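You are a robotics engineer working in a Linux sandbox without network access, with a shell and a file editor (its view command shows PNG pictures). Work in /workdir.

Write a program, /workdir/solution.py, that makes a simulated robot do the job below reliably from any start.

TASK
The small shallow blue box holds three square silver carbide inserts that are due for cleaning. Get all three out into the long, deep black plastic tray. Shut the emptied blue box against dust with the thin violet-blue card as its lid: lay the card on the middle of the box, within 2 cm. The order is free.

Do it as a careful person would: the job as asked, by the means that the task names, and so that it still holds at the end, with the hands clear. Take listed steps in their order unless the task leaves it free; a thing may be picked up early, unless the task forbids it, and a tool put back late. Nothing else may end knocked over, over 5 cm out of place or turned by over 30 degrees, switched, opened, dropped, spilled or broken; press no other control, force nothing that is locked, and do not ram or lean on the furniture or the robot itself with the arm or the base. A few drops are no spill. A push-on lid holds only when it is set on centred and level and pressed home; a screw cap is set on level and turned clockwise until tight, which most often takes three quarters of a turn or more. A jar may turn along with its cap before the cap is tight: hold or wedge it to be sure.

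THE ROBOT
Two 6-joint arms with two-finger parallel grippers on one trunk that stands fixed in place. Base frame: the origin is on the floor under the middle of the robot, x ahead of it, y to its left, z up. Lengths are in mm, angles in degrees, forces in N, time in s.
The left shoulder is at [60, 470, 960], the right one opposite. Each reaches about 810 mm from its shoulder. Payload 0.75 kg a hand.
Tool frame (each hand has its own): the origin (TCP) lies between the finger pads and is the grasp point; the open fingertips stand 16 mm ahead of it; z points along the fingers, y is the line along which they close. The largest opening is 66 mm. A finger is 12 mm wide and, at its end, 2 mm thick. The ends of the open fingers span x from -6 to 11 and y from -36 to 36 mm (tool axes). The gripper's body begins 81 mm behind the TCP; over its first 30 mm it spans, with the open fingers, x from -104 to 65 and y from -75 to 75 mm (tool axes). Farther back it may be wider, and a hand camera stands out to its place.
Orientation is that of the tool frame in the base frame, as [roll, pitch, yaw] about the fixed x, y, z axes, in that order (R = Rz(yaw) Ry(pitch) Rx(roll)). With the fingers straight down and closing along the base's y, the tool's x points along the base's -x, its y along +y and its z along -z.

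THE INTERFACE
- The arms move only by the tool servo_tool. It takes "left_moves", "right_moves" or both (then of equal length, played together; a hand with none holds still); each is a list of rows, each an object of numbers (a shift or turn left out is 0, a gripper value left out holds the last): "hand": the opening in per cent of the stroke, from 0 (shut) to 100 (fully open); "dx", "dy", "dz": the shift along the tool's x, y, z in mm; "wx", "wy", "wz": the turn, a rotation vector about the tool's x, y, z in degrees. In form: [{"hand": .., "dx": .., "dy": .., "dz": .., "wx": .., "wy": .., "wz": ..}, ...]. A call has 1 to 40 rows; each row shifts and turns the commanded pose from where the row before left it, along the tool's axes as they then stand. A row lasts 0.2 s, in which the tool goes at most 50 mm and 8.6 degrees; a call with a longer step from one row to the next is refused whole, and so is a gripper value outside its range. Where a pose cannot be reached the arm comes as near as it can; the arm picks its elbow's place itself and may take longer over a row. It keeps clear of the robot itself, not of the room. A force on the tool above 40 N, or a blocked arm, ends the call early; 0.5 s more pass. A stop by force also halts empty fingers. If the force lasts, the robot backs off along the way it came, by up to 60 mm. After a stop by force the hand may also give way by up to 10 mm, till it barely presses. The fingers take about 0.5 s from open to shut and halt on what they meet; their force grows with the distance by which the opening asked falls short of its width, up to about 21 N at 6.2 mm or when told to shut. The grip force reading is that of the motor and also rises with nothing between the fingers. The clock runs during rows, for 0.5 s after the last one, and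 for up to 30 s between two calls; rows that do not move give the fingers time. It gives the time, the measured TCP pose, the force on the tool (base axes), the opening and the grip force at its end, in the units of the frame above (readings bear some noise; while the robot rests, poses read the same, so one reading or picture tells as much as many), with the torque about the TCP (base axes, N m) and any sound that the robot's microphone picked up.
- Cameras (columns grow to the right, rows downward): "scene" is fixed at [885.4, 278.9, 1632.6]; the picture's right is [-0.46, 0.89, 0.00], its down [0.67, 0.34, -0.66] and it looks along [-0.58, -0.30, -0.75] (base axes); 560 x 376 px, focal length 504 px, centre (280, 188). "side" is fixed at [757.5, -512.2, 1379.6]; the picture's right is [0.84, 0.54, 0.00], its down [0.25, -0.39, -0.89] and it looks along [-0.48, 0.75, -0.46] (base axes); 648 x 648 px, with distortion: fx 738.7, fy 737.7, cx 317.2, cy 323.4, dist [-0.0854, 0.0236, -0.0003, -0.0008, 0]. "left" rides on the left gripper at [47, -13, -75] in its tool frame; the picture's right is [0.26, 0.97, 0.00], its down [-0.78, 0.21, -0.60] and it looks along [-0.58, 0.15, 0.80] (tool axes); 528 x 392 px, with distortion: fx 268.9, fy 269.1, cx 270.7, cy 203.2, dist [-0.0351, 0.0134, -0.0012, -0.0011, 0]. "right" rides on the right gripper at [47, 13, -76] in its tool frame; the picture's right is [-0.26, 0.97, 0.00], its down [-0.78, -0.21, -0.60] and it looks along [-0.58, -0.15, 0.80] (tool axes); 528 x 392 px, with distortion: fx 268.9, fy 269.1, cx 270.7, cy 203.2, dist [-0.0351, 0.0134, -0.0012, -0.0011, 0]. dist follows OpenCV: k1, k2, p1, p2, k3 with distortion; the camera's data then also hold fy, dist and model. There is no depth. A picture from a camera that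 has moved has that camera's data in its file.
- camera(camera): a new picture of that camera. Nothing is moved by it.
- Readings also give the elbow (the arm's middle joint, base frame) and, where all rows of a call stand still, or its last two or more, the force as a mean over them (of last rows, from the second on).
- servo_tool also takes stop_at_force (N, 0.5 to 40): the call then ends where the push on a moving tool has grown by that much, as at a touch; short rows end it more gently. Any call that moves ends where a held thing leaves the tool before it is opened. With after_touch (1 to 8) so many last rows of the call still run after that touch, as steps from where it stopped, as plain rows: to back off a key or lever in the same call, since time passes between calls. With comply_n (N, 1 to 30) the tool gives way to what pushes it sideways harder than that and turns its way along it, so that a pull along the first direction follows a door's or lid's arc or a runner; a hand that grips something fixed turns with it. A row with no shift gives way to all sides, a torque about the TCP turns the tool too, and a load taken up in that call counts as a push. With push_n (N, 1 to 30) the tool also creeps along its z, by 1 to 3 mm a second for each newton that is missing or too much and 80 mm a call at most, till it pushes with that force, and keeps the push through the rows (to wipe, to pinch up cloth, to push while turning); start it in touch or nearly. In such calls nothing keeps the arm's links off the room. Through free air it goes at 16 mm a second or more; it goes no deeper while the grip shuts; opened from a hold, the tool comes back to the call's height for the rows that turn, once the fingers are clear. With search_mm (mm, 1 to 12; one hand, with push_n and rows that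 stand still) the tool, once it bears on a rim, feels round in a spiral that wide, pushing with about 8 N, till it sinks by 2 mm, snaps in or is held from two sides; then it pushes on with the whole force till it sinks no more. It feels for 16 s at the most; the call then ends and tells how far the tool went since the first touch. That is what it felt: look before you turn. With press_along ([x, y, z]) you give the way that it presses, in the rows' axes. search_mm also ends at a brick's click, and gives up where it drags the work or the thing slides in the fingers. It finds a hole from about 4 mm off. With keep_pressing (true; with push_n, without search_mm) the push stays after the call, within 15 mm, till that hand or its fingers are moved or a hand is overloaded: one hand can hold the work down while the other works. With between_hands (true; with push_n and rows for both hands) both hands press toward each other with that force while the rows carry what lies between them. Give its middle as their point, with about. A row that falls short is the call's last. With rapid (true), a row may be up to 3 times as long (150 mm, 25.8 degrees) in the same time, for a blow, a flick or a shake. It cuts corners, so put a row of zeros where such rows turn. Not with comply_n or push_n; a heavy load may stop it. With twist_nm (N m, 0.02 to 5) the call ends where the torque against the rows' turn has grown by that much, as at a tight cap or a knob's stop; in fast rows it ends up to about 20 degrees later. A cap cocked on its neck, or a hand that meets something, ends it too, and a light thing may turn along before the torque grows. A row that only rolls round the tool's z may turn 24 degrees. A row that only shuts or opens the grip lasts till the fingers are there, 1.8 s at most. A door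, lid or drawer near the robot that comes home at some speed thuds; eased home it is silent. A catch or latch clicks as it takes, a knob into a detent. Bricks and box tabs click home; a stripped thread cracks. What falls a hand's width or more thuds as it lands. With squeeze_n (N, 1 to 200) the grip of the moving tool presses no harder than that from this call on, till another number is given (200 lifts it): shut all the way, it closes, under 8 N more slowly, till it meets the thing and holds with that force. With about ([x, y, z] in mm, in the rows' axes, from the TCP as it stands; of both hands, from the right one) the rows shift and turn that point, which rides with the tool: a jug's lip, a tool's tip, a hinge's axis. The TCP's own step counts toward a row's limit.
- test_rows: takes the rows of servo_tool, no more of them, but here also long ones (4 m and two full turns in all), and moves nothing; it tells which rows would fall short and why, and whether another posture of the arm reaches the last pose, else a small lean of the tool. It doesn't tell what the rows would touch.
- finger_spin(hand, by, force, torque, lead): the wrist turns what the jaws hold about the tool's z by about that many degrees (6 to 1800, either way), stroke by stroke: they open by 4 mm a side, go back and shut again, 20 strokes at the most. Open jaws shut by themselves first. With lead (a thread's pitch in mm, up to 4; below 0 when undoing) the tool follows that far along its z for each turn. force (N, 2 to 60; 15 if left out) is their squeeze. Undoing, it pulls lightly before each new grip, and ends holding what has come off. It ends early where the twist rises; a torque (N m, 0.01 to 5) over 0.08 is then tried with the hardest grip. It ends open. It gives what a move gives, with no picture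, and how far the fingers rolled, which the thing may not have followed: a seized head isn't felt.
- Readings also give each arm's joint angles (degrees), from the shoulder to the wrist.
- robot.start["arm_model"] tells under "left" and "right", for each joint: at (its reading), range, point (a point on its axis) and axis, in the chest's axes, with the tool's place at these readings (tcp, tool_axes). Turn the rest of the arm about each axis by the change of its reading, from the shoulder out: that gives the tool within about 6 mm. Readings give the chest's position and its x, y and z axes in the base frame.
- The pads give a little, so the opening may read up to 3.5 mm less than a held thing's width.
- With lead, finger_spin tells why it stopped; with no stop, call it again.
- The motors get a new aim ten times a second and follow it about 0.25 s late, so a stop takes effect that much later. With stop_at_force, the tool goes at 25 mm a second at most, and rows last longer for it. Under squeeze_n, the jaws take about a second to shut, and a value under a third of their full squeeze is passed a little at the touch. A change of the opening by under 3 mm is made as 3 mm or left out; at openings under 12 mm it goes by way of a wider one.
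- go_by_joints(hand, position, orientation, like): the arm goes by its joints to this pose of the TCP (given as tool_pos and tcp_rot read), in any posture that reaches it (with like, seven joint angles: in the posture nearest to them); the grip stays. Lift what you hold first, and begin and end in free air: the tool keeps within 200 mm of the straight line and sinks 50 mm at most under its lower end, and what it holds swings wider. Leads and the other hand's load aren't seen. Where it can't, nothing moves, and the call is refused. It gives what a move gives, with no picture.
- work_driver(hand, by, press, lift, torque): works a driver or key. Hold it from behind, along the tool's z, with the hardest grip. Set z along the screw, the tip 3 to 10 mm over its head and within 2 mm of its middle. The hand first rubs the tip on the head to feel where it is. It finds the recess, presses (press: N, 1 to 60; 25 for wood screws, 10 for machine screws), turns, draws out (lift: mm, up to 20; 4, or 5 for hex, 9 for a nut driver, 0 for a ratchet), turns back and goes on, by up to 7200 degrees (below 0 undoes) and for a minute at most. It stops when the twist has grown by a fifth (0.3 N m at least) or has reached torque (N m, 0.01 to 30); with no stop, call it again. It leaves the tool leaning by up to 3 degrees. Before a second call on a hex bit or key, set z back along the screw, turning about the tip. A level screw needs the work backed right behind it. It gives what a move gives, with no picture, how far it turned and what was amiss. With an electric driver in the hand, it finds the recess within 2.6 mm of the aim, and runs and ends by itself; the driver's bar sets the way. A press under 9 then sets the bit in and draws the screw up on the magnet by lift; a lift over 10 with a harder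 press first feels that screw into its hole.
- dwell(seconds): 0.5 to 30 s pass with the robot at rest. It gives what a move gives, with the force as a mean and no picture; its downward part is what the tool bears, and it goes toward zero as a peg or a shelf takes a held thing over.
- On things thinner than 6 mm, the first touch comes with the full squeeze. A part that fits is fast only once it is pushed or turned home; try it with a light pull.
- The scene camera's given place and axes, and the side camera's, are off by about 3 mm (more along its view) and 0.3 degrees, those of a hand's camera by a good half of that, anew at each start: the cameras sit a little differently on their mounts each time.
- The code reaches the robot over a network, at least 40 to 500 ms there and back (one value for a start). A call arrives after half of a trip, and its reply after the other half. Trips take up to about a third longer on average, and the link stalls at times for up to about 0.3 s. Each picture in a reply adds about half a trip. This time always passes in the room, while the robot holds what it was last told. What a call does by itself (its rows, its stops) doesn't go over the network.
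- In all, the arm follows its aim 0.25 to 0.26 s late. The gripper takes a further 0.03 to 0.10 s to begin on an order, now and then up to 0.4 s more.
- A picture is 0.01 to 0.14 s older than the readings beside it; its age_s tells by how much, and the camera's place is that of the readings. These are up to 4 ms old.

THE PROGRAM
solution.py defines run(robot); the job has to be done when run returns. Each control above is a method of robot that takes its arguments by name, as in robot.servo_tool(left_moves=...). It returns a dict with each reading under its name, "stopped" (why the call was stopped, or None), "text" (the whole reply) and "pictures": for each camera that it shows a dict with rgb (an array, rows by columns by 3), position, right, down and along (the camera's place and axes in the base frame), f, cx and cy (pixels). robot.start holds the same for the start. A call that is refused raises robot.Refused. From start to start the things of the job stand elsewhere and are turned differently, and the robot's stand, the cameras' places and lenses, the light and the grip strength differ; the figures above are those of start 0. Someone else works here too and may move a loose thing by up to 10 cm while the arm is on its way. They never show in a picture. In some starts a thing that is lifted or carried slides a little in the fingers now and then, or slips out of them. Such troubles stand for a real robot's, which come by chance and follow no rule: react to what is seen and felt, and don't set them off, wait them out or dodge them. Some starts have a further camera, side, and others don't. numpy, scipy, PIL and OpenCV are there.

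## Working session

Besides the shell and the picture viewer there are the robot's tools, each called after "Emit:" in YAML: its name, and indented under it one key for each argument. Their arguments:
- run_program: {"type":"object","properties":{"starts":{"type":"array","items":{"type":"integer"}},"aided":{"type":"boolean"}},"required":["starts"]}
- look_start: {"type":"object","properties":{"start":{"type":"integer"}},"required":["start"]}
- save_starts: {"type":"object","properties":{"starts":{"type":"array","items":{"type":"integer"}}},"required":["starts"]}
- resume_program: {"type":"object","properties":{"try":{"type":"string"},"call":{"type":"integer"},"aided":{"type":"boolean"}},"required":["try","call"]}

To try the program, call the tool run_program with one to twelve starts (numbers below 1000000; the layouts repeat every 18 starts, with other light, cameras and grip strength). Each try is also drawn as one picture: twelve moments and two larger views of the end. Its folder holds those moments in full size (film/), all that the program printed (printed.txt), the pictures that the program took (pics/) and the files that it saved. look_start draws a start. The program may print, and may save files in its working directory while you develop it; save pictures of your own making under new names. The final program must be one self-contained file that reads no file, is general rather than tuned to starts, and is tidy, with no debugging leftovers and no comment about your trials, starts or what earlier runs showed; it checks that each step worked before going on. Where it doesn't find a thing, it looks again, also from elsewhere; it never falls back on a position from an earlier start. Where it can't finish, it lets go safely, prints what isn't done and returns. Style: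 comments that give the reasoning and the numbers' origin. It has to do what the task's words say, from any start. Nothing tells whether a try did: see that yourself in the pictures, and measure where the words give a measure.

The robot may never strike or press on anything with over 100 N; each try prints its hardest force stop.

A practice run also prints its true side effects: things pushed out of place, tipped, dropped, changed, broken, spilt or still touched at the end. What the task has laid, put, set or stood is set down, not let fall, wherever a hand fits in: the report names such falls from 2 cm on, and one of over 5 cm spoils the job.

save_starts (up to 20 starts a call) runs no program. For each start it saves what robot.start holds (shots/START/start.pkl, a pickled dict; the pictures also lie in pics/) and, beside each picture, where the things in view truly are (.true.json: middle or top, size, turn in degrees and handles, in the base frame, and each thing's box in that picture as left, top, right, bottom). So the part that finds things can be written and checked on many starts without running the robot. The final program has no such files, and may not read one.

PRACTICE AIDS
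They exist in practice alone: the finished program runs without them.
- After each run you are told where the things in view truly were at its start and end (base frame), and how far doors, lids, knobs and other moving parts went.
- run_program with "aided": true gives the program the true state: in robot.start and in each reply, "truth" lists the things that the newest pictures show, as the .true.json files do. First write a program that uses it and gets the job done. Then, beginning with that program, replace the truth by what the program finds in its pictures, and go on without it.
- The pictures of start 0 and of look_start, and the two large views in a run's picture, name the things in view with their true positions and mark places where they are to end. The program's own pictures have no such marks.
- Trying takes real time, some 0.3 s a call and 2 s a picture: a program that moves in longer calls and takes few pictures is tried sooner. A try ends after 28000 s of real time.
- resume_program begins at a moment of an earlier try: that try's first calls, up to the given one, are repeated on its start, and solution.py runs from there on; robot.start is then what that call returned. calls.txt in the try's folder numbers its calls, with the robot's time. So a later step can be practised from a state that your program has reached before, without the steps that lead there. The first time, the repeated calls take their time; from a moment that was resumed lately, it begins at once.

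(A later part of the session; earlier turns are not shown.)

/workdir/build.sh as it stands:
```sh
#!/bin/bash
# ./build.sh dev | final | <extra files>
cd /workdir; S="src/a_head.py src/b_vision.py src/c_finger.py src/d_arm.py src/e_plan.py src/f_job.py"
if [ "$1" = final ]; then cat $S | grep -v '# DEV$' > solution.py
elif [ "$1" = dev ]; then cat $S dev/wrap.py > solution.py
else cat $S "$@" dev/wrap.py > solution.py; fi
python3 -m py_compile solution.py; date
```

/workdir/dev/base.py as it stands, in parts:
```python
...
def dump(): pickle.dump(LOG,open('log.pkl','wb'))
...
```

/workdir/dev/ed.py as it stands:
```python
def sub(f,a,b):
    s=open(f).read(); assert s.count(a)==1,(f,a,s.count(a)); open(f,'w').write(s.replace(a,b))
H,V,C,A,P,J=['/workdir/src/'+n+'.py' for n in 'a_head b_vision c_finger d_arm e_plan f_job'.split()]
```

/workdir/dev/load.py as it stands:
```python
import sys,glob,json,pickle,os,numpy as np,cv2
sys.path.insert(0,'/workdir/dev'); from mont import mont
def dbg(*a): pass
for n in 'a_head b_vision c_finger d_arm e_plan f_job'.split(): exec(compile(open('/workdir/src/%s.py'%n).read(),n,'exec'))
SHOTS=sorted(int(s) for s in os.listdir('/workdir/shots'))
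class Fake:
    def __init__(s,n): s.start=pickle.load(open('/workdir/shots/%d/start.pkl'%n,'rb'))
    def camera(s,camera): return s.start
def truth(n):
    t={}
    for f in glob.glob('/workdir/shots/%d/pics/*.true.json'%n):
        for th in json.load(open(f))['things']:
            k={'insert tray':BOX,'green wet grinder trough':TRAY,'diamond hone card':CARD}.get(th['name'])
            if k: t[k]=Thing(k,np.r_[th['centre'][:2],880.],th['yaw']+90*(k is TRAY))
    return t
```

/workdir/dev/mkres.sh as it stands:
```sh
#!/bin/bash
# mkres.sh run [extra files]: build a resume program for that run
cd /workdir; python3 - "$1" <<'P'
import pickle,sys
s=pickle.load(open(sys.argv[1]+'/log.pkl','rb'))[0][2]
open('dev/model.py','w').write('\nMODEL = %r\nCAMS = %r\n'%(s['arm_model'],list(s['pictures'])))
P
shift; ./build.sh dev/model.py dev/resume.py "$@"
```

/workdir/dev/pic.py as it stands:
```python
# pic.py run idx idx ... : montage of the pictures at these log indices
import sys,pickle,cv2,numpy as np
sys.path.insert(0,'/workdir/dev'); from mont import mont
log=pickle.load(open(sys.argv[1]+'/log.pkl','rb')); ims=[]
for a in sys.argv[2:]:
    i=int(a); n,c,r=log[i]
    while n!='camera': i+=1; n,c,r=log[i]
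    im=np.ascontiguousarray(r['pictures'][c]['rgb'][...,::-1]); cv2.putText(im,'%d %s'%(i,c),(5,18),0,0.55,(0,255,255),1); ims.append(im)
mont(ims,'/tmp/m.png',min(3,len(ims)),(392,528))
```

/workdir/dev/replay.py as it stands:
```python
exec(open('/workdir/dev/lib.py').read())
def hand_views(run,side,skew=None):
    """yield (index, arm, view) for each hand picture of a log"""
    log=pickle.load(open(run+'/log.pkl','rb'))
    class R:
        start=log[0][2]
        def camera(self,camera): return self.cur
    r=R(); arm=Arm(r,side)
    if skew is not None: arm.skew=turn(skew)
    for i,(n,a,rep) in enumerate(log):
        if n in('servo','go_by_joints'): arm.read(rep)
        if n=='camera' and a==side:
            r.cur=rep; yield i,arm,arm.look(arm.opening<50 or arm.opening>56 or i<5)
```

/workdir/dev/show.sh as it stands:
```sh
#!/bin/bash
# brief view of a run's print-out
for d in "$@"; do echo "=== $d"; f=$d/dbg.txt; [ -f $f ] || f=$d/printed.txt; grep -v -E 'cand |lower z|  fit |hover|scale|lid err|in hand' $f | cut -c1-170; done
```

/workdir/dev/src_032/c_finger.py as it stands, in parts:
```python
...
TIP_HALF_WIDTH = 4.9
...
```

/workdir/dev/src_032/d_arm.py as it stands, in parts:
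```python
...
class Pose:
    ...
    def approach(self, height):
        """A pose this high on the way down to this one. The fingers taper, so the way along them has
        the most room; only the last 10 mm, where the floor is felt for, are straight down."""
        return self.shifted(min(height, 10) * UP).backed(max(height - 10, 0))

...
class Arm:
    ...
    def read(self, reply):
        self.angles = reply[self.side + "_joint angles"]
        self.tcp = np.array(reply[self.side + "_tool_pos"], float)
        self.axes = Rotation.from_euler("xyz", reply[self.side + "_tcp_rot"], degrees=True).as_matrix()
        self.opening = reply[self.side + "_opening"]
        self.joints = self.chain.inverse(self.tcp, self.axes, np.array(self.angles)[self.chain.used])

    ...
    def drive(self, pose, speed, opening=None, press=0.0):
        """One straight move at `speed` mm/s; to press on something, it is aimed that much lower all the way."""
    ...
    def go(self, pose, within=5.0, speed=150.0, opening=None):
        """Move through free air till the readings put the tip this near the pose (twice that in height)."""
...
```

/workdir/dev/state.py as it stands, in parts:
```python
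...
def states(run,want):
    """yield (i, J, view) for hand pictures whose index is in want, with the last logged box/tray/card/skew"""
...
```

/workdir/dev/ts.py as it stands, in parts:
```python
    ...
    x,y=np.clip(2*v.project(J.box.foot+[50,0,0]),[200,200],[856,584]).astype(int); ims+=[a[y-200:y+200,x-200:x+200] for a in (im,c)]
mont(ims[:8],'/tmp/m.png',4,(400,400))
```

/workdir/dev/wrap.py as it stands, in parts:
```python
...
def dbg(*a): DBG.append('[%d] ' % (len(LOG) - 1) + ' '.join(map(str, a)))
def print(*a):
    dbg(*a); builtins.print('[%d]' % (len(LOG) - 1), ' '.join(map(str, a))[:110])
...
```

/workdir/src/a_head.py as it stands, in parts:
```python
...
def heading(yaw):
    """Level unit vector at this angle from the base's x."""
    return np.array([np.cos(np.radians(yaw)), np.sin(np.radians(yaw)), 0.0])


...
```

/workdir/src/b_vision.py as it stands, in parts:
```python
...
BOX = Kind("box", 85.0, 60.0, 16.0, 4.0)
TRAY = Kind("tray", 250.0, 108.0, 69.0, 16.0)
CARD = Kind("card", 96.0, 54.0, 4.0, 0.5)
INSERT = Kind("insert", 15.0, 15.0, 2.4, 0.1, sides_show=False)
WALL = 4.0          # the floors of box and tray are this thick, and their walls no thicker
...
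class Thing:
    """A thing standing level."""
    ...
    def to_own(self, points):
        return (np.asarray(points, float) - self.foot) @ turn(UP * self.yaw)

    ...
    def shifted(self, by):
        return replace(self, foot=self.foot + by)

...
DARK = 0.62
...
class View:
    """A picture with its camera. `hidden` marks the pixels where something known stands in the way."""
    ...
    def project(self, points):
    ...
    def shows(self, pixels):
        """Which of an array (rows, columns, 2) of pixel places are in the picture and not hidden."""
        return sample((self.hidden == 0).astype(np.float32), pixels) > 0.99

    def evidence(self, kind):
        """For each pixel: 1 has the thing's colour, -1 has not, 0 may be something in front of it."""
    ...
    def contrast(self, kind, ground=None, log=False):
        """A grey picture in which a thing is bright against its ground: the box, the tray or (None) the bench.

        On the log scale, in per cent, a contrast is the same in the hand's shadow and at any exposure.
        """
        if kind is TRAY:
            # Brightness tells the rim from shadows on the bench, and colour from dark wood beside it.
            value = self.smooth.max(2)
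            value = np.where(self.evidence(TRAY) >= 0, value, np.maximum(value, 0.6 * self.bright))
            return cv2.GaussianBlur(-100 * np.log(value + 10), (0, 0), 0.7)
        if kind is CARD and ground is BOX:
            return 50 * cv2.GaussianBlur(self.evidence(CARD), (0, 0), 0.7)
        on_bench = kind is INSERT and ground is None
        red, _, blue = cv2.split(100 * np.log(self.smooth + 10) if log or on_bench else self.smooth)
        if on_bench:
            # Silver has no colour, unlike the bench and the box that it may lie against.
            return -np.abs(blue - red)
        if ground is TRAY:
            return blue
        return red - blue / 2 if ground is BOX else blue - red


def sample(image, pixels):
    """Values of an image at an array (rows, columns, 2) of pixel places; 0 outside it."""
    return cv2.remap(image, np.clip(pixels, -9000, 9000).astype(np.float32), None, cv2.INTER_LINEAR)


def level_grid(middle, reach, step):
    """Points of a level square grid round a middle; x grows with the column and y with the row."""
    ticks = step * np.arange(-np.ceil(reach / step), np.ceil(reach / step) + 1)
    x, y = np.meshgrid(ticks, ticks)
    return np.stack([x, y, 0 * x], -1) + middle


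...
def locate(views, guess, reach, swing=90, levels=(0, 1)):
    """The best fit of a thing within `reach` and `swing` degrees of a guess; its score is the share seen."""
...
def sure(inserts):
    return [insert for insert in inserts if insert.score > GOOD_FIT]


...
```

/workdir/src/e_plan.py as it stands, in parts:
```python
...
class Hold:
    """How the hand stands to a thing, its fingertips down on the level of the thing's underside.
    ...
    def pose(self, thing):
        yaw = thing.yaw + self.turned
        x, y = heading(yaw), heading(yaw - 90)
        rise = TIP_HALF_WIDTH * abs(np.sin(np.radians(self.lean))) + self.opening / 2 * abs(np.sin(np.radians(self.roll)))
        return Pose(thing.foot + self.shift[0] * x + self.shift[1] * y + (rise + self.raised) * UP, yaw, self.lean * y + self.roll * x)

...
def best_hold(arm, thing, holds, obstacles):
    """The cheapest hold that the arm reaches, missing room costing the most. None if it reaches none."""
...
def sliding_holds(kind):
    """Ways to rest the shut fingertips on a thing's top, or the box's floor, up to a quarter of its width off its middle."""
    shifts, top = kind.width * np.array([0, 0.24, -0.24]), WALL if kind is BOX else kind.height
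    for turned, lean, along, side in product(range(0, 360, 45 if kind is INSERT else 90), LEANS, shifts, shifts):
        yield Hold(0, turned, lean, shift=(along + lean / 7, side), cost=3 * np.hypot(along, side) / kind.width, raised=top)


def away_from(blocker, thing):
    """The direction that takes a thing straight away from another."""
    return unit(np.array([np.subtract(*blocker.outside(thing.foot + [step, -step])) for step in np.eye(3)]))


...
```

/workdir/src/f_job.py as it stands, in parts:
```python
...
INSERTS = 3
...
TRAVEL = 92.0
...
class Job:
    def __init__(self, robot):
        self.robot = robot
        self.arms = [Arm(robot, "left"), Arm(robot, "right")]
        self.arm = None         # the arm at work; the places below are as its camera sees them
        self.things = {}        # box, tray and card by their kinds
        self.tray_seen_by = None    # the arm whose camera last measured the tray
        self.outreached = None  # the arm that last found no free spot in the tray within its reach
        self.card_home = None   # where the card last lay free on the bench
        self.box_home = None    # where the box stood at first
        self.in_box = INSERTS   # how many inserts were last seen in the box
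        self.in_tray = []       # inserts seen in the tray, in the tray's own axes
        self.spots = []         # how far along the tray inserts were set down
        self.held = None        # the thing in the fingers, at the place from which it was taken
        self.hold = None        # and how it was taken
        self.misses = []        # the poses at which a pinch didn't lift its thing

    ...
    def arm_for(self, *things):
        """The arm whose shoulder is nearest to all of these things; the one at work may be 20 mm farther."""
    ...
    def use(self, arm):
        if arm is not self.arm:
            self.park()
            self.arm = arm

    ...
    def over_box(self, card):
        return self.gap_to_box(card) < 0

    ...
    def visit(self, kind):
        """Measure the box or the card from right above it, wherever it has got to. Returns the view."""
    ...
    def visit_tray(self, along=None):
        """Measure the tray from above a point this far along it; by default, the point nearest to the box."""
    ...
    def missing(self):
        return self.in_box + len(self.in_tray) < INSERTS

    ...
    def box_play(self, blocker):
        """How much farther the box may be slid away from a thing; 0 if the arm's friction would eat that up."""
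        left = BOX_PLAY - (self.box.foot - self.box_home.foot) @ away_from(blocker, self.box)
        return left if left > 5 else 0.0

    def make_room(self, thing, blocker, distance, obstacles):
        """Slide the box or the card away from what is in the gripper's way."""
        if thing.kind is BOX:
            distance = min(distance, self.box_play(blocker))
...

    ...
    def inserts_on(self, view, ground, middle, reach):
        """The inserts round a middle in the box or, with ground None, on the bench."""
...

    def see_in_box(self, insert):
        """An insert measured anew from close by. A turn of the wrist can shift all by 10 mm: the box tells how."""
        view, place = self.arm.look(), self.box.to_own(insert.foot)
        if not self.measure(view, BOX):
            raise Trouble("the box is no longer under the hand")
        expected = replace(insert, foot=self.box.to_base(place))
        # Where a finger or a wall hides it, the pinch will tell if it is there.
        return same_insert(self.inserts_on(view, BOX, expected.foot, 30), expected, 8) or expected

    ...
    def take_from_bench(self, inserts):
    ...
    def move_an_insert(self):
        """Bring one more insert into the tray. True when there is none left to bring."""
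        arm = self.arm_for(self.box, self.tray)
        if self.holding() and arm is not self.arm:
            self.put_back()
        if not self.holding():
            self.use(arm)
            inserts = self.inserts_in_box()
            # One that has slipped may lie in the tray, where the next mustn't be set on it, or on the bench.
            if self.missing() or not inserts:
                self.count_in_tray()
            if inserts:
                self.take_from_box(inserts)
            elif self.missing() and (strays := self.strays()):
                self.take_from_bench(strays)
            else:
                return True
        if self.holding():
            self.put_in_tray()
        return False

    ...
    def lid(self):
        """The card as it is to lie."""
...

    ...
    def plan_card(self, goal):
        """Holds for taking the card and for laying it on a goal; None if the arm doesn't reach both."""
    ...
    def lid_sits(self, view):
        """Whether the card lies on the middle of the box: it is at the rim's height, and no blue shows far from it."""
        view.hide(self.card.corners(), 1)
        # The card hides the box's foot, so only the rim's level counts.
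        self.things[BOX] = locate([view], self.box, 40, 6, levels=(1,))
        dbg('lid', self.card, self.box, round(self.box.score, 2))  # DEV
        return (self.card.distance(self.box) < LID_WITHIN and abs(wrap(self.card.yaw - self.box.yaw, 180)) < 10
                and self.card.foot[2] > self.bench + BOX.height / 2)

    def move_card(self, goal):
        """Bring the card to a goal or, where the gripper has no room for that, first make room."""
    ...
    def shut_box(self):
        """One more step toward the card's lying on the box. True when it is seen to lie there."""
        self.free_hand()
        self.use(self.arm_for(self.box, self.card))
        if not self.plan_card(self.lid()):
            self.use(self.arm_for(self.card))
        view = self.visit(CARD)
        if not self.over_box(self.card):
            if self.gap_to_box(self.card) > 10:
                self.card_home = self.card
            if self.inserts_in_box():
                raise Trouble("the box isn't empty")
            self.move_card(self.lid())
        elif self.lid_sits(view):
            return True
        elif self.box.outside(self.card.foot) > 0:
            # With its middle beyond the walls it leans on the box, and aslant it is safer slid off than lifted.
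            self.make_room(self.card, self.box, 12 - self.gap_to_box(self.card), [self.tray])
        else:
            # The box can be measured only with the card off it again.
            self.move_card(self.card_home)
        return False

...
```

```bash
cd /workdir; cat dev/lib.py | head -20; cat > dev/strayset.py <<'E'
exec(open('/workdir/dev/state.py').read())
# (run, first, last, insert xy)
POS=[('012_start1',170,200,(377.5,49.5)),('012_start3',60,125,(435.8,-23.3)),('012_start7',150,200,(380.9,-90)),('012_start9',100,160,(430.5,14.5)),
('013_start1',150,195,(374.3,56.5)),('013_start2',100,155,(336.5,-114.3)),('013_start7',110,168,(379.2,-81.7)),('013_start9',120,165,(435.3,16.3)),
('014_start13',80,125,(432.9,28)),('014_start2',100,142,(326.4,-132.9)),('018_start18',90,145,(486.7,85)),('020_start18',60,80,(500.7,93.7)),
('022_start18',45,62,(468.5,100)),('030_start21',80,131,(454.3,-19.9)),('030_start27',90,145,(353.8,85.8)),('030_start30',90,142,(385.6,-134.5)),
('031_start27',80,127,(440,71.8)),('032_start32',90,138,(383,55)),('042_start204',62,150,(426,-58)),('042_start204',270,370,(432,-61))]
out=[]
for run,a,b,xy in POS:
    n=0
    try:
      for i,J,v,lines in states('/workdir/runs/'+run,set(range(a,b))):
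        if BOX not in J.things or TRAY not in J.things: continue
        p=np.r_[xy,J.bench+2.4]; px=v.project(p[None])
        if not v.shows(px[None] +np.array([[0,0],[12,0],[-12,0],[0,12],[0,-12]])[:,None]).all(): continue
        if J.arm.opening<16 and J.arm.opening>1: continue
        out.append(dict(run=run,i=i,view=v,things=dict((k.name,(t.foot,t.yaw)) for k,t in J.things.items()),covered=J.arm.covered,xy=xy,z=J.arm.pose().tip[2]-J.bench)); n+=1
    except Exception as e: print(run,'ERR',e)
    print(run,n)
for o in out:
    v=o.pop('view'); o['v']={k:getattr(v,k) for k in('rgb','position','axes','focal','centre','dist')}
pickle.dump(out,open('/tmp/stray.pkl','wb'))
E
time python3 dev/strayset.py
```

```text
import pickle,sys,json,glob,time
exec(''.join(open('/workdir/src/'+f).read() for f in ('a_head.py','b_vision.py','c_finger.py','d_arm.py','e_plan.py','f_job.py')))
np.set_printoptions(suppress=True,linewidth=220,precision=1)
VERB=[False]
def dbg(*a):
    if VERB[0]: print(*a)
sys.path.insert(0,'/workdir/dev'); from mont import mont
def draw(view,things,scale=1,mask=True):
    im=view.rgb[...,::-1].copy()
    if mask:
        im[view.hidden>0]=(im[view.hidden>0]*0.6+np.array([0,90,0])).astype(np.uint8)
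    im=cv2.resize(im,None,fx=scale,fy=scale,interpolation=cv2.INTER_CUBIC)
    for t in things:
        if t is None: continue
        for part in np.split(t.kind.hull,2):
            pts=t.to_base(np.concatenate([np.linspace(a,b,30) for a,b in zip(part,np.roll(part,-1,0))]))
            for p in (view.project(pts[(pts-view.position)@view.axes[:,2]>10])+0.5)*scale-0.5:
                if abs(p).max()<1e4: cv2.circle(im,tuple(np.round(p).astype(int).tolist()),1,(0,0,255),-1)
    return im
012_start1 13
012_start3 13
012_start7 10
012_start9 16
013_start1 10
013_start2 13
013_start7 13
013_start9 10
014_start13 9
014_start2 7
018_start18 9
020_start18 6
022_start18 6
030_start21 16
030_start27 10
030_start30 11
031_start27 10
032_start32 11
042_start204 19
042_start204 9
real	0m19.615s
user	0m15.187s
sys	0m1.808s
```

```bash
cd /workdir; cat > dev/strayview.py <<'E'
exec(open('/workdir/dev/lib.py').read())
S=pickle.load(open('/tmp/stray.pkl','rb'))
def mk(o):
    v=o['v']; view=View(dict(rgb=v['rgb'],position=v['position'],right=v['axes'][:,0],down=v['axes'][:,1],along=v['axes'][:,2],f=v['focal'][0],fy=v['focal'][1],cx=v['centre'][0],cy=v['centre'][1],dist=v['dist']))
    K={'box':BOX,'tray':TRAY,'card':CARD}
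    return view,{K[k]:Thing(K[k],np.array(f,float),y) for k,(f,y) in o['things'].items()}
E
cat > /tmp/a.py <<'E'
exec(open('/workdir/dev/strayview.py').read())
ims=[]
for n,o in enumerate(S):
    view,T=mk(o); g=level_grid(np.r_[o['xy'],T[BOX].foot[2]+2.4],25,0.6)
    im=sample(view.rgb,view.project(g))[...,::-1].copy(); cv2.putText(im,'%d'%n,(1,9),0,0.33,(0,0,255),1); ims.append(im)
while len(ims)%18: ims.append(0*ims[0])
cv2.imwrite('/tmp/m.png',np.vstack([np.hstack(ims[i:i+18]) for i in range(0,len(ims),18)]))
E
python3 /tmp/a.py
```

```text
(no output)
```

View /tmp/m.png

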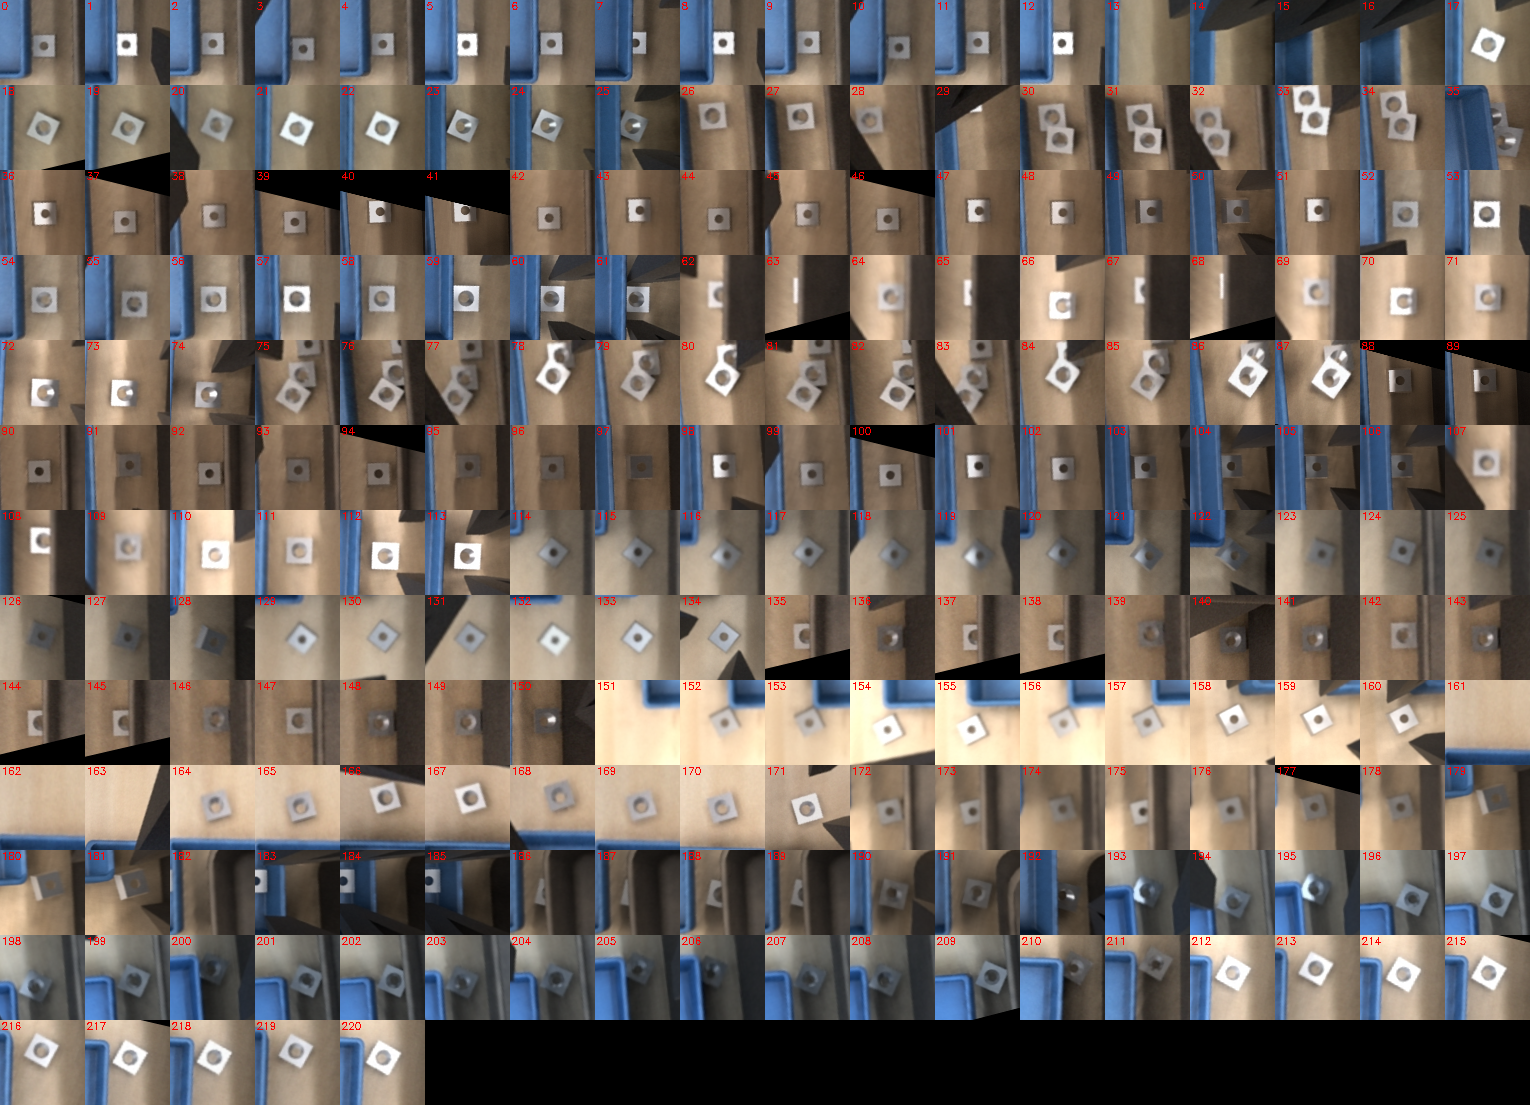

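```bash
cd /workdir; cat > /tmp/a.py <<'E'
exec(open('/workdir/dev/strayview.py').read())
import collections
R=collections.defaultdict(list)
for n,o in enumerate(S):
    view,T=mk(o); z=T[BOX].foot[2]
    L=100*np.log(view.smooth+10); c=L[...,2]-L[...,0]
    g=level_grid(np.r_[o['xy'],z+2.4],14,0.75); im=sample(c,view.project(g)); ev=sample(view.evidence(BOX),view.project(g))
    ok=ev<0.5
    val=view.smooth.max(2); lit=(val>0.62*view.bright)&(view.evidence(BOX)<0)&(view.evidence(CARD)<0)
    dark=(o['covered']>0)
    boxc=np.percentile(c[view.evidence(BOX)>0.5],[5,50]) if (view.evidence(BOX)>0.5).any() else [np.nan]*2
    R[o['run']+('L' if o['i']>260 else '')].append([np.median(c[lit]),np.percentile(im[ok],25),np.percentile(im[ok],92),np.median(c[dark]),*boxc,view.bright])
for k,v in R.items(): print('%-14s'%k,'lit bench, local bench, insert, fingers, box5, box50, bright',np.nanmedian(v,0))
E
python3 /tmp/a.py
cat > /tmp/b.py <<'E'
exec(open('/workdir/dev/lib.py').read())
out=[]
for d in sorted(glob.glob('/workdir/runs/0[34]*/log.pkl')):
    log=pickle.load(open(d,'rb')); done=set()
    for i,(n,a,r) in enumerate(log):
        if n=='camera' and a in('left','right') and a not in done:
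            done.add(a); view=View(r['pictures'][a]); L=100*np.log(view.smooth+10); c=L[...,2]-L[...,0]
            val=view.smooth.max(2); lit=(val>0.62*view.bright)&(view.evidence(BOX)<0)&(view.evidence(CARD)<0)
            out.append(np.median(c[lit]))
print(np.sort(np.round(out)))
E
python3 /tmp/b.py
```

```text
012_start1     lit bench, local bench, insert, fingers, box5, box50, bright [-24.7 -28.4   1.6 -14.9  49.8  60.8 233.6]
012_start3     lit bench, local bench, insert, fingers, box5, box50, bright [-27.1 -33.4   0.3 -11.3  46.8  62.3 217.2]
012_start7     lit bench, local bench, insert, fingers, box5, box50, bright [-35.9 -36.5  -7.  -23.1  32.7  50.3 223.1]
012_start9     lit bench, local bench, insert, fingers, box5, box50, bright [-36.3 -42.8  -8.6 -27.7  32.   52.5 224.8]
013_start1     lit bench, local bench, insert, fingers, box5, box50, bright [-25.1 -26.6   0.5 -15.1  48.7  65.  233.2]
013_start2     lit bench, local bench, insert, fingers, box5, box50, bright [-31.5 -29.2  -6.5 -20.3  37.3  55.8 279.9]
013_start7     lit bench, local bench, insert, fingers, box5, box50, bright [-35.  -35.1  -6.2 -22.5  40.5  54.9 224.9]
013_start9     lit bench, local bench, insert, fingers, box5, box50, bright [-36.2 -43.5 -15.6 -27.2  37.9  51.  225.7]
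014_start13    lit bench, local bench, insert, fingers, box5, box50, bright [-32.1 -36.8  -2.3 -19.   47.9  59.  218.8]
014_start2     lit bench, local bench, insert, fingers, box5, box50, bright [-30.7 -31.6  -2.9 -20.5  43.7  57.6 270.3]
018_start18    lit bench, local bench, insert, fingers, box5, box50, bright [-18.2 -22.    2.9  -8.4  56.   70.  216.6]
020_start18    lit bench, local bench, insert, fingers, box5, box50, bright [-18.5 -22.9   1.3  -9.2  50.8  70.1 208.8]
022_start18    lit bench, local bench, insert, fingers, box5, box50, bright [-18.4 -21.2   5.6  -8.   45.9  69.9 207.8]
030_start21    lit bench, local bench, insert, fingers, box5, box50, bright [-34.4 -40.  -12.3 -21.9  30.9  52.1 254.9]
030_start27    lit bench, local bench, insert, fingers, box5, box50, bright [-23.6 -27.3  -5.3 -21.   41.2  54.5 305.9]
030_start30    lit bench, local bench, insert, fingers, box5, box50, bright [-25.9 -29.   -3.  -13.5  46.6  61.8 221. ]
031_start27    lit bench, local bench, insert, fingers, box5, box50, bright [-24.1 -34.4  -9.5 -22.4  44.1  54.5 301.3]
032_start32    lit bench, local bench, insert, fingers, box5, box50, bright [-28.8 -28.2 -13.3 -19.9  47.7  59.2 227.8]
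042_start204   lit bench, local bench, insert, fingers, box5, box50, bright [ -5.3  -5.8  18.2   9.6  31.4  83.4 217.8]
042_start204L  lit bench, local bench, insert, fingers, box5, box50, bright [-21.  -20.3   0.6  -9.9  47.5  64.6 285.5]
[-44. -41. -40. -38. -38. -38. -36. -36. -36. -36. -35. -35. -35. -35. -34. -34. -34. -34. -34. -33. -33. -33. -32. -32. -32. -31. -31. -31. -31. -31. -30. -30. -30. -30. -30. -29. -29. -29. -29. -29. -28. -28. -28.
 -28. -28. -28. -28. -27. -27. -27. -26. -26. -26. -25. -25. -24. -24. -24. -23. -23. -23. -23. -21. -21. -21. -21. -21. -21. -21. -20. -20. -20. -18. -17. -16. -16. -15. -15. -15. -13. -12.  -3.]
```

```bash
cd /workdir; cp -r src dev/src_042; cat > dev/straytest.py <<'E'
exec(open('/workdir/dev/strayview.py').read())
from multiprocessing import Pool
class A: pass
def one(a):
    n,gain=a; cv2.setNumThreads(1)
    o=S[n]; o=dict(o,v=dict(o['v'],rgb=np.clip(o['v']['rgb']*np.array([1/gain,1,gain]),0,255)))
    view,T=mk(o); J=Job.__new__(Job); J.things=T; J.arm=A(); J.arm.covered=o['covered']
    p=np.r_[o['xy'],0]
    f=J.inserts_on(view,None,p,70)
    near=[x for x in f if np.linalg.norm(x.foot[:2]-o['xy'])<11]
    far=[x for x in f if np.linalg.norm(x.foot[:2]-o['xy'])>=11]
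    return n,('S' if sure(near) else 'u' if near else '-'),len(sure(far)),len(far)
if __name__=='__main__':
    skip={13,14,15,16,29,62,63,65,67,68,108,135,137,138,144,145,151,161,162,163,*range(182,190)}
    for gain in map(float,sys.argv[1:]):
        R=Pool(2).map(one,[(n,gain) for n in range(len(S)) if n not in skip])
        print(gain,'sure',sum(r[1]=='S' for r in R),'of',len(R),'| unsure',[r[0] for r in R if r[1]=='u'],'| none',[r[0] for r in R if r[1]=='-'],'| false sure',[r[0] for r in R if r[2] and S[r[0]]['run'][-6:]!='start7'],'false cands',sum(r[3] for r in R))
E
time python3 dev/straytest.py 1
```

```text
1.0 sure 164 of 193 | unsure [32, 33, 35, 50, 61, 86, 87, 128, 179, 180, 181] | none [28, 193, 194, 195, 196, 197, 198, 199, 200, 201, 202, 203, 204, 205, 206, 207, 208, 209] | false sure [] false cands 23
real	0m11.635s
user	0m21.812s
sys	0m0.719s
```

```bash
cd /workdir; python3 - <<'E'
import sys; sys.path.insert(0,'dev')
from ed import *
sub(V,"""            # Silver has no colour, unlike the bench and the box that it may lie against.
            return -np.abs(blue - red)
""","""            # Whatever the camera's colour cast, silver is about 27 % bluer than the bench, and the box over 60 %.
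            tint = blue - red
            wood = (self.smooth.max(2) > DARK * self.bright) & (tint < 20)
            return -np.abs(tint - (np.median(tint[wood]) + 27 if wood.any() else 0))
""")
E
time python3 dev/straytest.py 1 1.1 0.92
```

```text
1.0 sure 180 of 193 | unsure [32, 33, 35, 50, 61, 86, 87, 128, 179, 180, 181, 206] | none [28] | false sure [] false cands 23
1.1 sure 154 of 193 | unsure [33, 50, 61, 86, 87, 128, 179, 180, 181] | none [5, 12, 17, 28, 32, 35, 154, 193, 194, 195, 196, 197, 198, 199, 200, 201, 202, 203, 204, 205, 206, 207, 208, 209, 212, 214, 215, 217, 218, 220] | false sure [] false cands 30
0.92 sure 179 of 193 | unsure [17, 32, 33, 50, 61, 86, 87, 128, 179, 202, 206] | none [28, 35, 156] | false sure [] false cands 23
real	0m41.523s
user	1m18.233s
sys	0m2.288s
```

```bash
cd /workdir; python3 - <<'E'
import json,glob
seen={}
for f in glob.glob('shots/205/pics/*.true.json')+glob.glob('shots/241/pics/*.true.json'):
    for th in json.load(open(f))['things']: seen[th['name']]=th
for th in seen.values(): print(th['name'],th.get('centre'),th.get('size'),th.get('yaw'))
E
cat dev/resume.py; grep -n "^ *1[4-6][0-9]" runs/042_start206/calls.txt | cut -c1-120 | sed -n 14,26p
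```

```text
carbide insert [340.0, -70.0, 885.0] [15.0, 15.0, 2.0] -90.0
green wet grinder trough [460.0, -70.0, 914.0] [108.0, 250.0, 69.0] 0.0
diamond hone card [369.0, 154.0, 882.0] [96.0, 54.0, 4.0] -90.0
insert tray [340.0, -70.0, 888.0] [85.0, 60.0, 16.0] -90.0
beech blank [374.0, -330.0, 900.0] [120.0, 60.0, 40.0] -85.0
polishing block [584.0, 40.0, 896.0] [70.0, 50.0, 32.0] -5.0
wax tin lid [504.0, -350.0, 916.0] [88.0, 87.0, 10.0] -90.0
wax tin [504.0, -350.0, 899.0] [89.0, 89.0, 38.0] -90.0
walnut panel [609.0, -90.0, 889.0] [140.0, 120.0, 18.0] -90.0
sanding block [584.0, -250.0, 895.0] [110.0, 62.0, 30.0] -5.0
star wrench [690.0, 160.0, 889.0] [80.0, 120.0, 20.0] -90.0


# ---- practice only: carry on from a moment of an earlier try
class Resumed:
    def __init__(self, robot):
        self._r = robot; self.Refused = robot.Refused
        self.start = dict(robot.servo_tool(left_moves=[{'dx': 0.0}])); self.start.setdefault('arm_model', MODEL)
        self.start['pictures'] = dict.fromkeys(CAMS)
    def __getattr__(self, name): return getattr(self._r, name)

def run(robot):
    J = Job(Resumed(robot))
    for a in J.arms: a.rebase()
    J.arm = min(J.arms, key=lambda a: a.tcp[2]); J.rise(); J.park(); J.arm = None
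    if NO_CARD: J.shut_box = lambda: True
    print('undone', J.do())
NO_CARD = False
153:153 236.8 s camera
154:154 238.9 s servo_tool
155:155 239.0 s camera
156:156 241.8 s servo_tool
157:157 241.9 s camera
158:158 244.1 s servo_tool
159:159 244.2 s camera
160:160 247.9 s servo_tool
161:161 251.8 s servo_tool
162:162 251.9 s camera
163:163 254.3 s servo_tool
164:164 254.4 s camera
165:165 256.3 s servo_tool
```

```bash
cd /workdir; python3 - <<'E'
import sys; sys.path.insert(0,'dev')
from ed import *
sub(V,"""            tint = blue - red
            wood = (self.smooth.max(2) > DARK * self.bright) & (tint < 20)
            return -np.abs(tint - (np.median(tint[wood]) + 27 if wood.any() else 0))
""","""            # A glint is plain white in any camera.
            tint = blue - red
            wood = (self.smooth.max(2) > DARK * self.bright) & (tint < 20)
            silver = np.median(tint[wood]) + 27 if wood.any() else 0
            return -np.abs(tint - silver) * (self.smooth[..., 2] < 253)
""")
sub(P,'''    """Ways to rest the shut fingertips on a thing's top, or the box's floor, up to a quarter of its width off its middle."""
    shifts, top = kind.width * np.array([0, 0.24, -0.24]), WALL if kind is BOX else kind.height
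''','''    """Ways to rest the shut fingertips on a thing, or on its floor, up to a quarter of its width off its middle."""
    shifts, top = kind.width * np.array([0, 0.24, -0.24]), WALL if kind in (BOX, TRAY) else kind.height
''')
E
time python3 dev/straytest.py 1; cat > /tmp/a.py <<'E'
exec(open('/workdir/dev/load.py').read())
np.set_printoptions(suppress=True,precision=1)
for n in range(216,234):
    J=Job(Fake(n)); J.things=truth(n); J.arm=J.arm_for(J.box,J.tray)
    print(n%18,J.tray.foot,J.arm.side,best_hold(J.arm,J.tray,sliding_holds(TRAY),[J.tray]))
E
python3 /tmp/a.py
```

```text
1.0 sure 180 of 193 | unsure [32, 33, 35, 50, 61, 86, 87, 128, 179, 180, 181, 206] | none [28] | false sure [] false cands 23
0 [560.  30. 880.] left hold(op 0 turn 270 lean 35 roll 0 shift [ 30.9 -25.9] up 4 cost 42.4 short 7.9 tray)
1 [460.  30. 880.] left hold(op 0 turn 90 lean -15 roll 0 shift [-2.1 25.9] up 4 cost 1.5 short 0.0 None)
2 [ 410. -120.  880.] right hold(op 0 turn 90 lean 0 roll 0 shift [0. 0.] up 4 cost 0.1 short 0.0 None)
3 [518. -24. 880.] right hold(op 0 turn 0 lean -30 roll 0 shift [-4.3  0. ] up 4 cost 5.9 short 0.0 None)
4 [451. 133. 880.] left hold(op 0 turn 270 lean 0 roll 0 shift [0. 0.] up 4 cost 0.1 short 0.0 None)
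5 [562. 111. 880.] left hold(op 0 turn 270 lean -15 roll 0 shift [-2.1 25.9] up 4 cost 3.6 short 0.0 None)
6 [510. -20. 880.] right hold(op 0 turn 0 lean 20 roll 0 shift [-23.1   0. ] up 4 cost 6.0 short 0.1 tray)
7 [460. -70. 880.] right hold(op 0 turn 90 lean -10 roll 0 shift [-1.4  0. ] up 4 cost 0.8 short 0.0 None)
8 [448. -39. 880.] right hold(op 0 turn 270 lean -15 roll 0 shift [-2.1  0. ] up 4 cost 1.1 short 0.0 None)
9 [510.  30. 880.] left hold(op 0 turn 0 lean -30 roll 0 shift [-4.3  0. ] up 4 cost 4.5 short 0.0 None)
10 [510. -20. 880.] right hold(op 0 turn 0 lean 20 roll 0 shift [-23.1   0. ] up 4 cost 5.9 short 0.1 tray)
11 [510. -20. 880.] right hold(op 0 turn 0 lean 20 roll 0 shift [-23.1   0. ] up 4 cost 6.0 short 0.1 tray)
12 [510. -70. 880.] right hold(op 0 turn 90 lean -15 roll 0 shift [ -2.1 -25.9] up 4 cost 2.0 short 0.0 None)
13 [510.  43. 880.] left hold(op 0 turn 0 lean -30 roll 0 shift [-4.3  0. ] up 4 cost 4.1 short 0.0 None)
14 [461.  58. 880.] left hold(op 0 turn 90 lean -15 roll 0 shift [-2.1  0. ] up 4 cost 0.8 short 0.0 None)
15 [510.  30. 880.] left hold(op 0 turn 0 lean -30 roll 0 shift [-4.3  0. ] up 4 cost 4.5 short 0.0 None)
16 [560. -20. 880.] right hold(op 0 turn 0 lean 30 roll 0 shift [-21.6 -25.9] up 4 cost 78.3 short 12.2 tray)
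17 [490. -13. 880.] right hold(op 0 turn 180 lean 20 roll 0 shift [-23.1   0. ] up 4 cost 4.4 short 0.1 tray)
real	0m14.125s
user	0m26.295s
sys	0m0.823s
```

```bash
cd /workdir; python3 - <<'E'
import sys; sys.path.insert(0,'dev')
from ed import *
sub(P,'''    """Ways to rest the shut fingertips on a thing, or on its floor, up to a quarter of its width off its middle."""
    shifts, top = kind.width * np.array([0, 0.24, -0.24]), WALL if kind in (BOX, TRAY) else kind.height
''','''    """Ways to rest the shut fingertips on a thing's top, or the box's floor, up to a quarter of its width off its middle."""
    shifts, top = kind.width * np.array([0, 0.24, -0.24]), WALL if kind is BOX else kind.height
''')
sub(P,'''def away_from(blocker, thing):''','''def pushing_holds(side):
    """Ways to stand the shut fingertips 8 mm off the middle of one of the tray's long walls, there to push it.

    Leaned by their taper of 20 degrees, they touch with their tips, and at half its height it doesn't tip.
    """
    for sign in (1, -1):
        shift = (sign * (TRAY.width / 2 + TIP_HALF_WIDTH + 8), 0)
        yield Hold(0, 90 * sign * side, -20 * sign, shift=shift, raised=TRAY.height / 2)


def away_from(blocker, thing):''')
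sub(J,'''    def see_in_box(self, insert):''','''    def widen_gap(self):
        """An insert that has fallen between box and tray may stand on edge against either, where it hardly shows.

        Moving each of them back by more than its width lays it flat.
        """
        self.widened, distance = True, INSERT.width + 5
        self.visit_tray(0)
        side = np.sign(self.tray.to_own(self.box.foot)[1])
        way = heading(self.tray.yaw - 90 * side)
        if hold := best_hold(self.arm, self.tray, pushing_holds(side), []):
            dbg('push tray', hold)  # DEV
            pose = hold.pose(self.tray)
            self.arm.go(pose.approach(TRAVEL - hold.raised), opening=0)
            self.arm.go(pose, 2, 70)
            self.arm.drive(pose.shifted((8 + distance) * way), 20)
            self.arm.drive(pose, 70)
            self.things[TRAY], self.tray_seen_by = self.tray.shifted(distance * way), None
        self.visit(BOX)
        if self.box_play(self.tray):
            self.make_room(self.box, self.tray, distance, [self.tray, self.box])

    def see_in_box(self, insert):''')
sub(J,'''                self.take_from_bench(strays)
            else:''','''                self.take_from_bench(strays)
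            elif self.missing() and not self.widened:
                self.widen_gap()
            else:''')
sub(J,'''        self.in_box = INSERTS   #''','''        self.widened = False    # whether box and tray have been moved apart in search of an insert
        self.in_box = INSERTS   #''')
sub(J,'''        # The card hides the box's foot, so only the rim's level counts.
        self.things[BOX] = locate([view], self.box, 40, 6, levels=(1,))
        dbg('lid', self.card, self.box, round(self.box.score, 2))  # DEV
''','''        # The card hides the box's foot, so only the rim's level counts.
        box = locate([view], self.box, 40, 6, levels=(1,))
        # Well laid, it leaves under a tenth of the box in sight: too little to better the known place.
        if box.score > 0.1:
            self.things[BOX] = box
        dbg('lid', self.card, self.box, round(box.score, 2))  # DEV
''')
sub(J,'''        self.use(self.arm_for(self.box, self.card))
        if not self.plan_card(self.lid()):
            self.use(self.arm_for(self.card))
''','''        # The arm that has laid the card also checks it, against its own measurement of the box.
        if not self.over_box(self.card):
            self.use(self.arm_for(self.box, self.card))
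        if not self.plan_card(self.lid()):
            self.use(self.arm_for(self.card))
''')
E
grep -h '^\[[0-9]*\] lid card' runs/03[2-9]*/dbg.txt runs/04*/dbg.txt | python3 -c "
import sys,re,numpy as np
print(np.sort([float(l.split()[-1]) for l in sys.stdin]))"
dev/mkres.sh runs/042_start206
```

```text
[-0.01 -0.01 -0.01 -0.01 -0.01 -0.01 -0.01 -0.01 -0.01  0.   -0.   -0.
 -0.    0.   -0.    0.    0.   -0.    0.01  0.01  0.01  0.01  0.01  0.01
  0.02  0.02  0.02  0.02  0.02  0.02  0.02  0.02  0.03  0.03  0.03  0.04
  0.04  0.04  0.04  0.04  0.05  0.08  0.12  0.24  0.33  0.47]
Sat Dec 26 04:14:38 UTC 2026
```

Emit:
resume_program:
  try: "042_start206"
  call: 133

```text
start 206: the program ran to its end; ended at 531 s after 221 calls; force stops 0; side effects: none; picture: runs/043_start206/film.png
truly, at the start (base frame, mm): carbide insert middle [340.0, -44.0, 885.0], turned -90.0 degrees; green wet grinder trough middle [448.0, -39.0, 914.0], turned -177.0 degrees; carbide insert middle [345.0, -5.0, 885.0], turned -90.0 degrees; carbide insert middle [340.0, -20.0, 885.0], turned -90.0 degrees; diamond hone card middle [328.0, 175.0, 882.0], turned -90.0 degrees; insert tray middle [340.0, -20.0, 888.0], turned -90.0 degrees; beech blank middle [374.0, -280.0, 900.0], turned -85.0 degrees; wax tin lid middle [504.0, -300.0, 916.0], turned -90.0 degrees; wax tin middle [504.0, -300.0, 899.0], turned -90.0 degrees; polishing block middle [584.0, 90.0, 896.0], turned -5.0 degrees; sanding block middle [584.0, -200.0, 895.0], turned -5.0 degrees; walnut panel middle [609.0, -40.0, 889.0], turned -90.0 degrees
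truly, at the end (base frame, mm): green wet grinder trough middle [450.0, 27.0, 914.0], turned -179.0 degrees; carbide insert middle [459.0, 16.0, 885.0], turned 0.0 degrees; carbide insert middle [461.0, -20.0, 885.0], turned 179.0 degrees; diamond hone card middle [327.0, -22.0, 898.0], turned -90.0 degrees; insert tray middle [327.0, -23.0, 888.0], turned -90.0 degrees; beech blank middle [374.0, -280.0, 900.0], turned -85.0 degrees; wax tin lid middle [504.0, -300.0, 916.0], turned -90.0 degrees; wax tin middle [504.0, -300.0, 899.0], turned -90.0 degrees; wooden mallet middle [494.0, -460.0, 910.0], turned 2.0 degrees; helical cutterhead middle [579.0, 430.0, 923.0], turned -90.0 degrees; cutterhead cradle middle [579.0, 420.0, 903.0], turned -90.0 degrees; beeswax puck middle [614.0, -320.0, 891.0], turned -90.0 degrees; sanding block middle [584.0, -200.0, 895.0], turned -5.0 degrees
[100] Trying again: a move didn't finish: stopped in row 7 (right hand): the held thing left the tool; the commanded
[221] undone []
```

```bash
cd /workdir; dev/show.sh runs/043_start206 | cut -c1-150; python3 dev/pic.py runs/043_start206 10 42 52 64 68 72
```

```text
=== runs/043_start206
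[6] survey tray at (432.0, 25.2, 880.0), turned -87.0 0.84
[6] survey box at (346.0, -24.0, 880.0), turned -91.5 0.63
[6] survey card at (327.6, 176.4, 880.0), turned -90.0 0.66
[12]     tray tray at (431.6, 22.8, 878.3), turned -87.7 0.95 wrong 0.06
[12]     in tray [insert at (406.3, -57.5, 882.3), turned 54.1 FLIPPED, insert at (441.9, -18.5, 882.3), turned 0.3] 2
[16]     tray tray at (431.7, 24.0, 878.9), turned -87.7 1.00 wrong 0.05
[16]     in tray [insert at (406.3, -57.9, 882.9), turned 54.3 FLIPPED, insert at (441.6, -19.5, 882.9), turned -0.2] 2
[18]     tray tray at (430.1, 25.0, 878.9), turned -87.4 0.86 wrong 0.05
[18]     in tray [insert at (406.7, -56.4, 882.9), turned 53.9 FLIPPED, insert at (441.9, -17.2, 882.9), turned 0.7] 2
[20]     tray tray at (428.9, 27.1, 878.9), turned -88.3 0.79 wrong 0.04
[20]     in tray [insert at (406.0, -59.2, 882.9), turned 53.9 FLIPPED, insert at (441.2, -21.5, 882.9), turned -0.1] 2
[22]     tray tray at (431.1, 25.1, 878.9), turned -87.5 0.99 wrong 0.05
[22]     in tray [insert at (406.3, -57.1, 882.9), turned 54.4 FLIPPED, insert at (441.5, -18.2, 882.9), turned 0.3] 2
[42]     tray tray at (431.5, 24.5, 878.9), turned -87.6 0.99 wrong 0.05
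[42]     in tray [insert at (406.2, -58.1, 882.9), turned 54.3 FLIPPED, insert at (441.3, -19.7, 882.9), turned 0.6] 2
[42] push tray hold(op 0 turn -90 lean -20 roll 0 shift [66.9  0. ] up 34.5 cost 3.5 short 0.0 None)
[51] slide box at (339.2, -22.9, 880.0), turned -90.8 [-20.   -0.8   0. ] hold(op 0 turn 270 lean -5 roll 0 shift [-0.7  0. ] up 4 cost 1.0 short 0.0 
[67]     tray tray at (455.1, 24.4, 881.0), turned -90.0 0.93 wrong 0.06
[67]     in tray [insert at (425.2, -59.1, 885.0), turned 51.7 FLIPPED, insert at (462.0, -21.9, 885.0), turned -2.2] 2
[71]     tray tray at (454.8, 23.7, 880.6), turned -90.1 0.96 wrong 0.04
[71]     in tray [insert at (424.8, -61.5, 884.6), turned 51.6 FLIPPED, insert at (461.7, -24.3, 884.6), turned -2.6] 2
[73]     tray tray at (454.8, 25.9, 880.6), turned -90.2 0.84 wrong 0.06
[73]     in tray [insert at (425.4, -59.6, 884.6), turned 51.6 FLIPPED, insert at (462.3, -22.2, 884.6), turned -2.2] 2
[75]     tray tray at (451.3, 20.3, 880.6), turned -90.4 0.91 wrong 0.03
[75]     in tray [insert at (425.1, -63.8, 884.6), turned 51.4 FLIPPED, insert at (462.0, -26.6, 884.6), turned -2.2] 2
[77]     tray tray at (454.6, 24.4, 880.6), turned -89.9 0.91 wrong 0.06
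[77]     in tray [insert at (425.0, -59.9, 884.6), turned 51.8 FLIPPED, insert at (461.6, -22.4, 884.6), turned -1.5] 2
[81]     tray tray at (453.0, 22.6, 880.6), turned -90.5 0.86 wrong 0.08
[81] take insert at (379.7, -21.1, 880.4), turned -0.6 hold(op 23 turn 180 lean -15 roll 0 shift [-2.1  0. ] up 0 cost 1.6 short 0.0 None)
[96]   down: off [0.6 0.3 0.7] tilt [-0.4  0.8  0. ]
[97]   grip 13.8 [380.3 -20.3 880.8]
[99]    STOPPED 99 stopped in row 7 (right hand): the held thing left the tool; the commanded pose is now the measured one
[100] Trying again: a move didn't finish: stopped in row 7 (right hand): the held thing left the tool; the commanded pose is now the measured one
[106]     tray tray at (455.3, 24.8, 881.0), turned -90.3 0.89 wrong 0.06
[106]     in tray [insert at (425.6, -60.2, 885.0), turned 51.5 FLIPPED, insert at (462.5, -22.9, 885.0), turned -2.6] 2
[110]     tray tray at (455.1, 23.9, 881.0), turned -90.1 0.96 wrong 0.05
[110]     in tray [insert at (425.4, -62.0, 885.0), turned 51.7 FLIPPED, insert at (462.2, -24.8, 885.0), turned -1.7] 2
[112]     tray tray at (455.0, 25.4, 881.0), turned -90.3 0.85 wrong 0.06
[112]     in tray [insert at (425.7, -60.4, 885.0), turned 52.2 FLIPPED, insert at (462.6, -23.1, 885.0), turned -2.3] 2
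[114]     tray tray at (451.7, 19.1, 881.0), turned -90.4 0.89 wrong 0.03
[114]     in tray [insert at (425.6, -64.7, 885.0), turned 51.7 FLIPPED, insert at (462.5, -27.5, 885.0), turned -1.4] 2
[116]     tray tray at (454.5, 24.8, 881.0), turned -90.0 0.86 wrong 0.05
[116]     in tray [insert at (425.3, -60.5, 885.0), turned 52.0 FLIPPED, insert at (462.0, -23.1, 885.0), turned -1.8] 2
[120]     tray tray at (451.8, 22.0, 881.0), turned -90.3 0.83 wrong 0.00
[120] take insert at (361.2, 24.5, 880.8), turned 26.2 hold(op 23 turn 180 lean -15 roll 0 shift [-2.1  0. ] up 0 cost 1.8 short 0.0 None)
[138]   down: off [ 0.8 -1.3 -0.1] tilt [-0.9  0.4  0. ]
[139]   grip 14.1 [365.1  25.7 882.3]
[141] drop hold(op 22 turn 0 lean -20 roll 7 shift [15. -8.] up 0 cost 2.8 short 0.0 None) [459.7   7.  884.1]
[144]     tray tray at (453.3, 27.1, 880.8), turned -90.4 1.00 wrong 0.05
[144]     in tray [insert at (464.5, -21.2, 884.8), turned -2.0] 2
[161]     tray tray at (454.4, 20.4, 880.8), turned -90.3 0.97 wrong 0.08
[161]     in tray [insert at (424.9, -61.9, 884.8), turned 51.6 FLIPPED, insert at (461.4, 11.6, 884.8), turned -1.1, insert at (462.4, -24.5, 884.8),
[165]     tray tray at (454.0, 24.2, 881.6), turned -90.3 0.93 wrong 0.08
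[165]     in tray [insert at (424.9, -61.5, 885.6), turned 51.4 FLIPPED, insert at (461.2, 11.6, 885.6), turned -1.3, insert at (462.3, -24.3, 885.6),
[172]     tray tray at (455.2, 32.5, 876.1), turned -87.3 0.99 wrong 0.05
[172]     in tray [insert at (428.1, -57.7, 880.1), turned 55.3 FLIPPED, insert at (460.2, 16.9, 880.1), turned 1.8, insert at (463.2, -18.6, 880.1), 
[174] card plan (hold(op 64 turn 0 lean 10 roll 0 shift [1. 0.] up 0 cost 0.4 short 0.0 None), hold(op 61 turn 0 lean 10 roll 0 shift [1. 0.] up 0 cos
[174] take card at (332.0, 178.9, 877.5), turned -88.5 hold(op 64 turn 0 lean 10 roll 0 shift [1. 0.] up 0 cost 0.4 short 0.0 None)
[189]   down: off [-0.5 -0.7 -0.9] tilt [0.7 0.4 0. ]
[190]   STALL 60.3 [331.8 177.4 878.3]
[191]   grip 53.4 [331.8 176.9 878.2]
[192] route [array([329.7,  79. , 907.2]), array([328.2, -22.4, 907.2])] hold(op 61 turn 0 lean 10 roll 0 shift [1. 0.] up 0 cost 0.3 short 0.0 None)
[197]     box below box at (408.2, -21.4, 876.2), turned -86.4 -0.02
[220]     at box card at (332.0, -21.7, 892.8), turned -88.2 0.91/0.97 [3.1 1.7 0. ]
[220] lid card at (332.0, -21.7, 892.8), turned -88.2 box at (328.2, -21.4, 876.2), turned -87.9 -0.0
[221] undone []
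```

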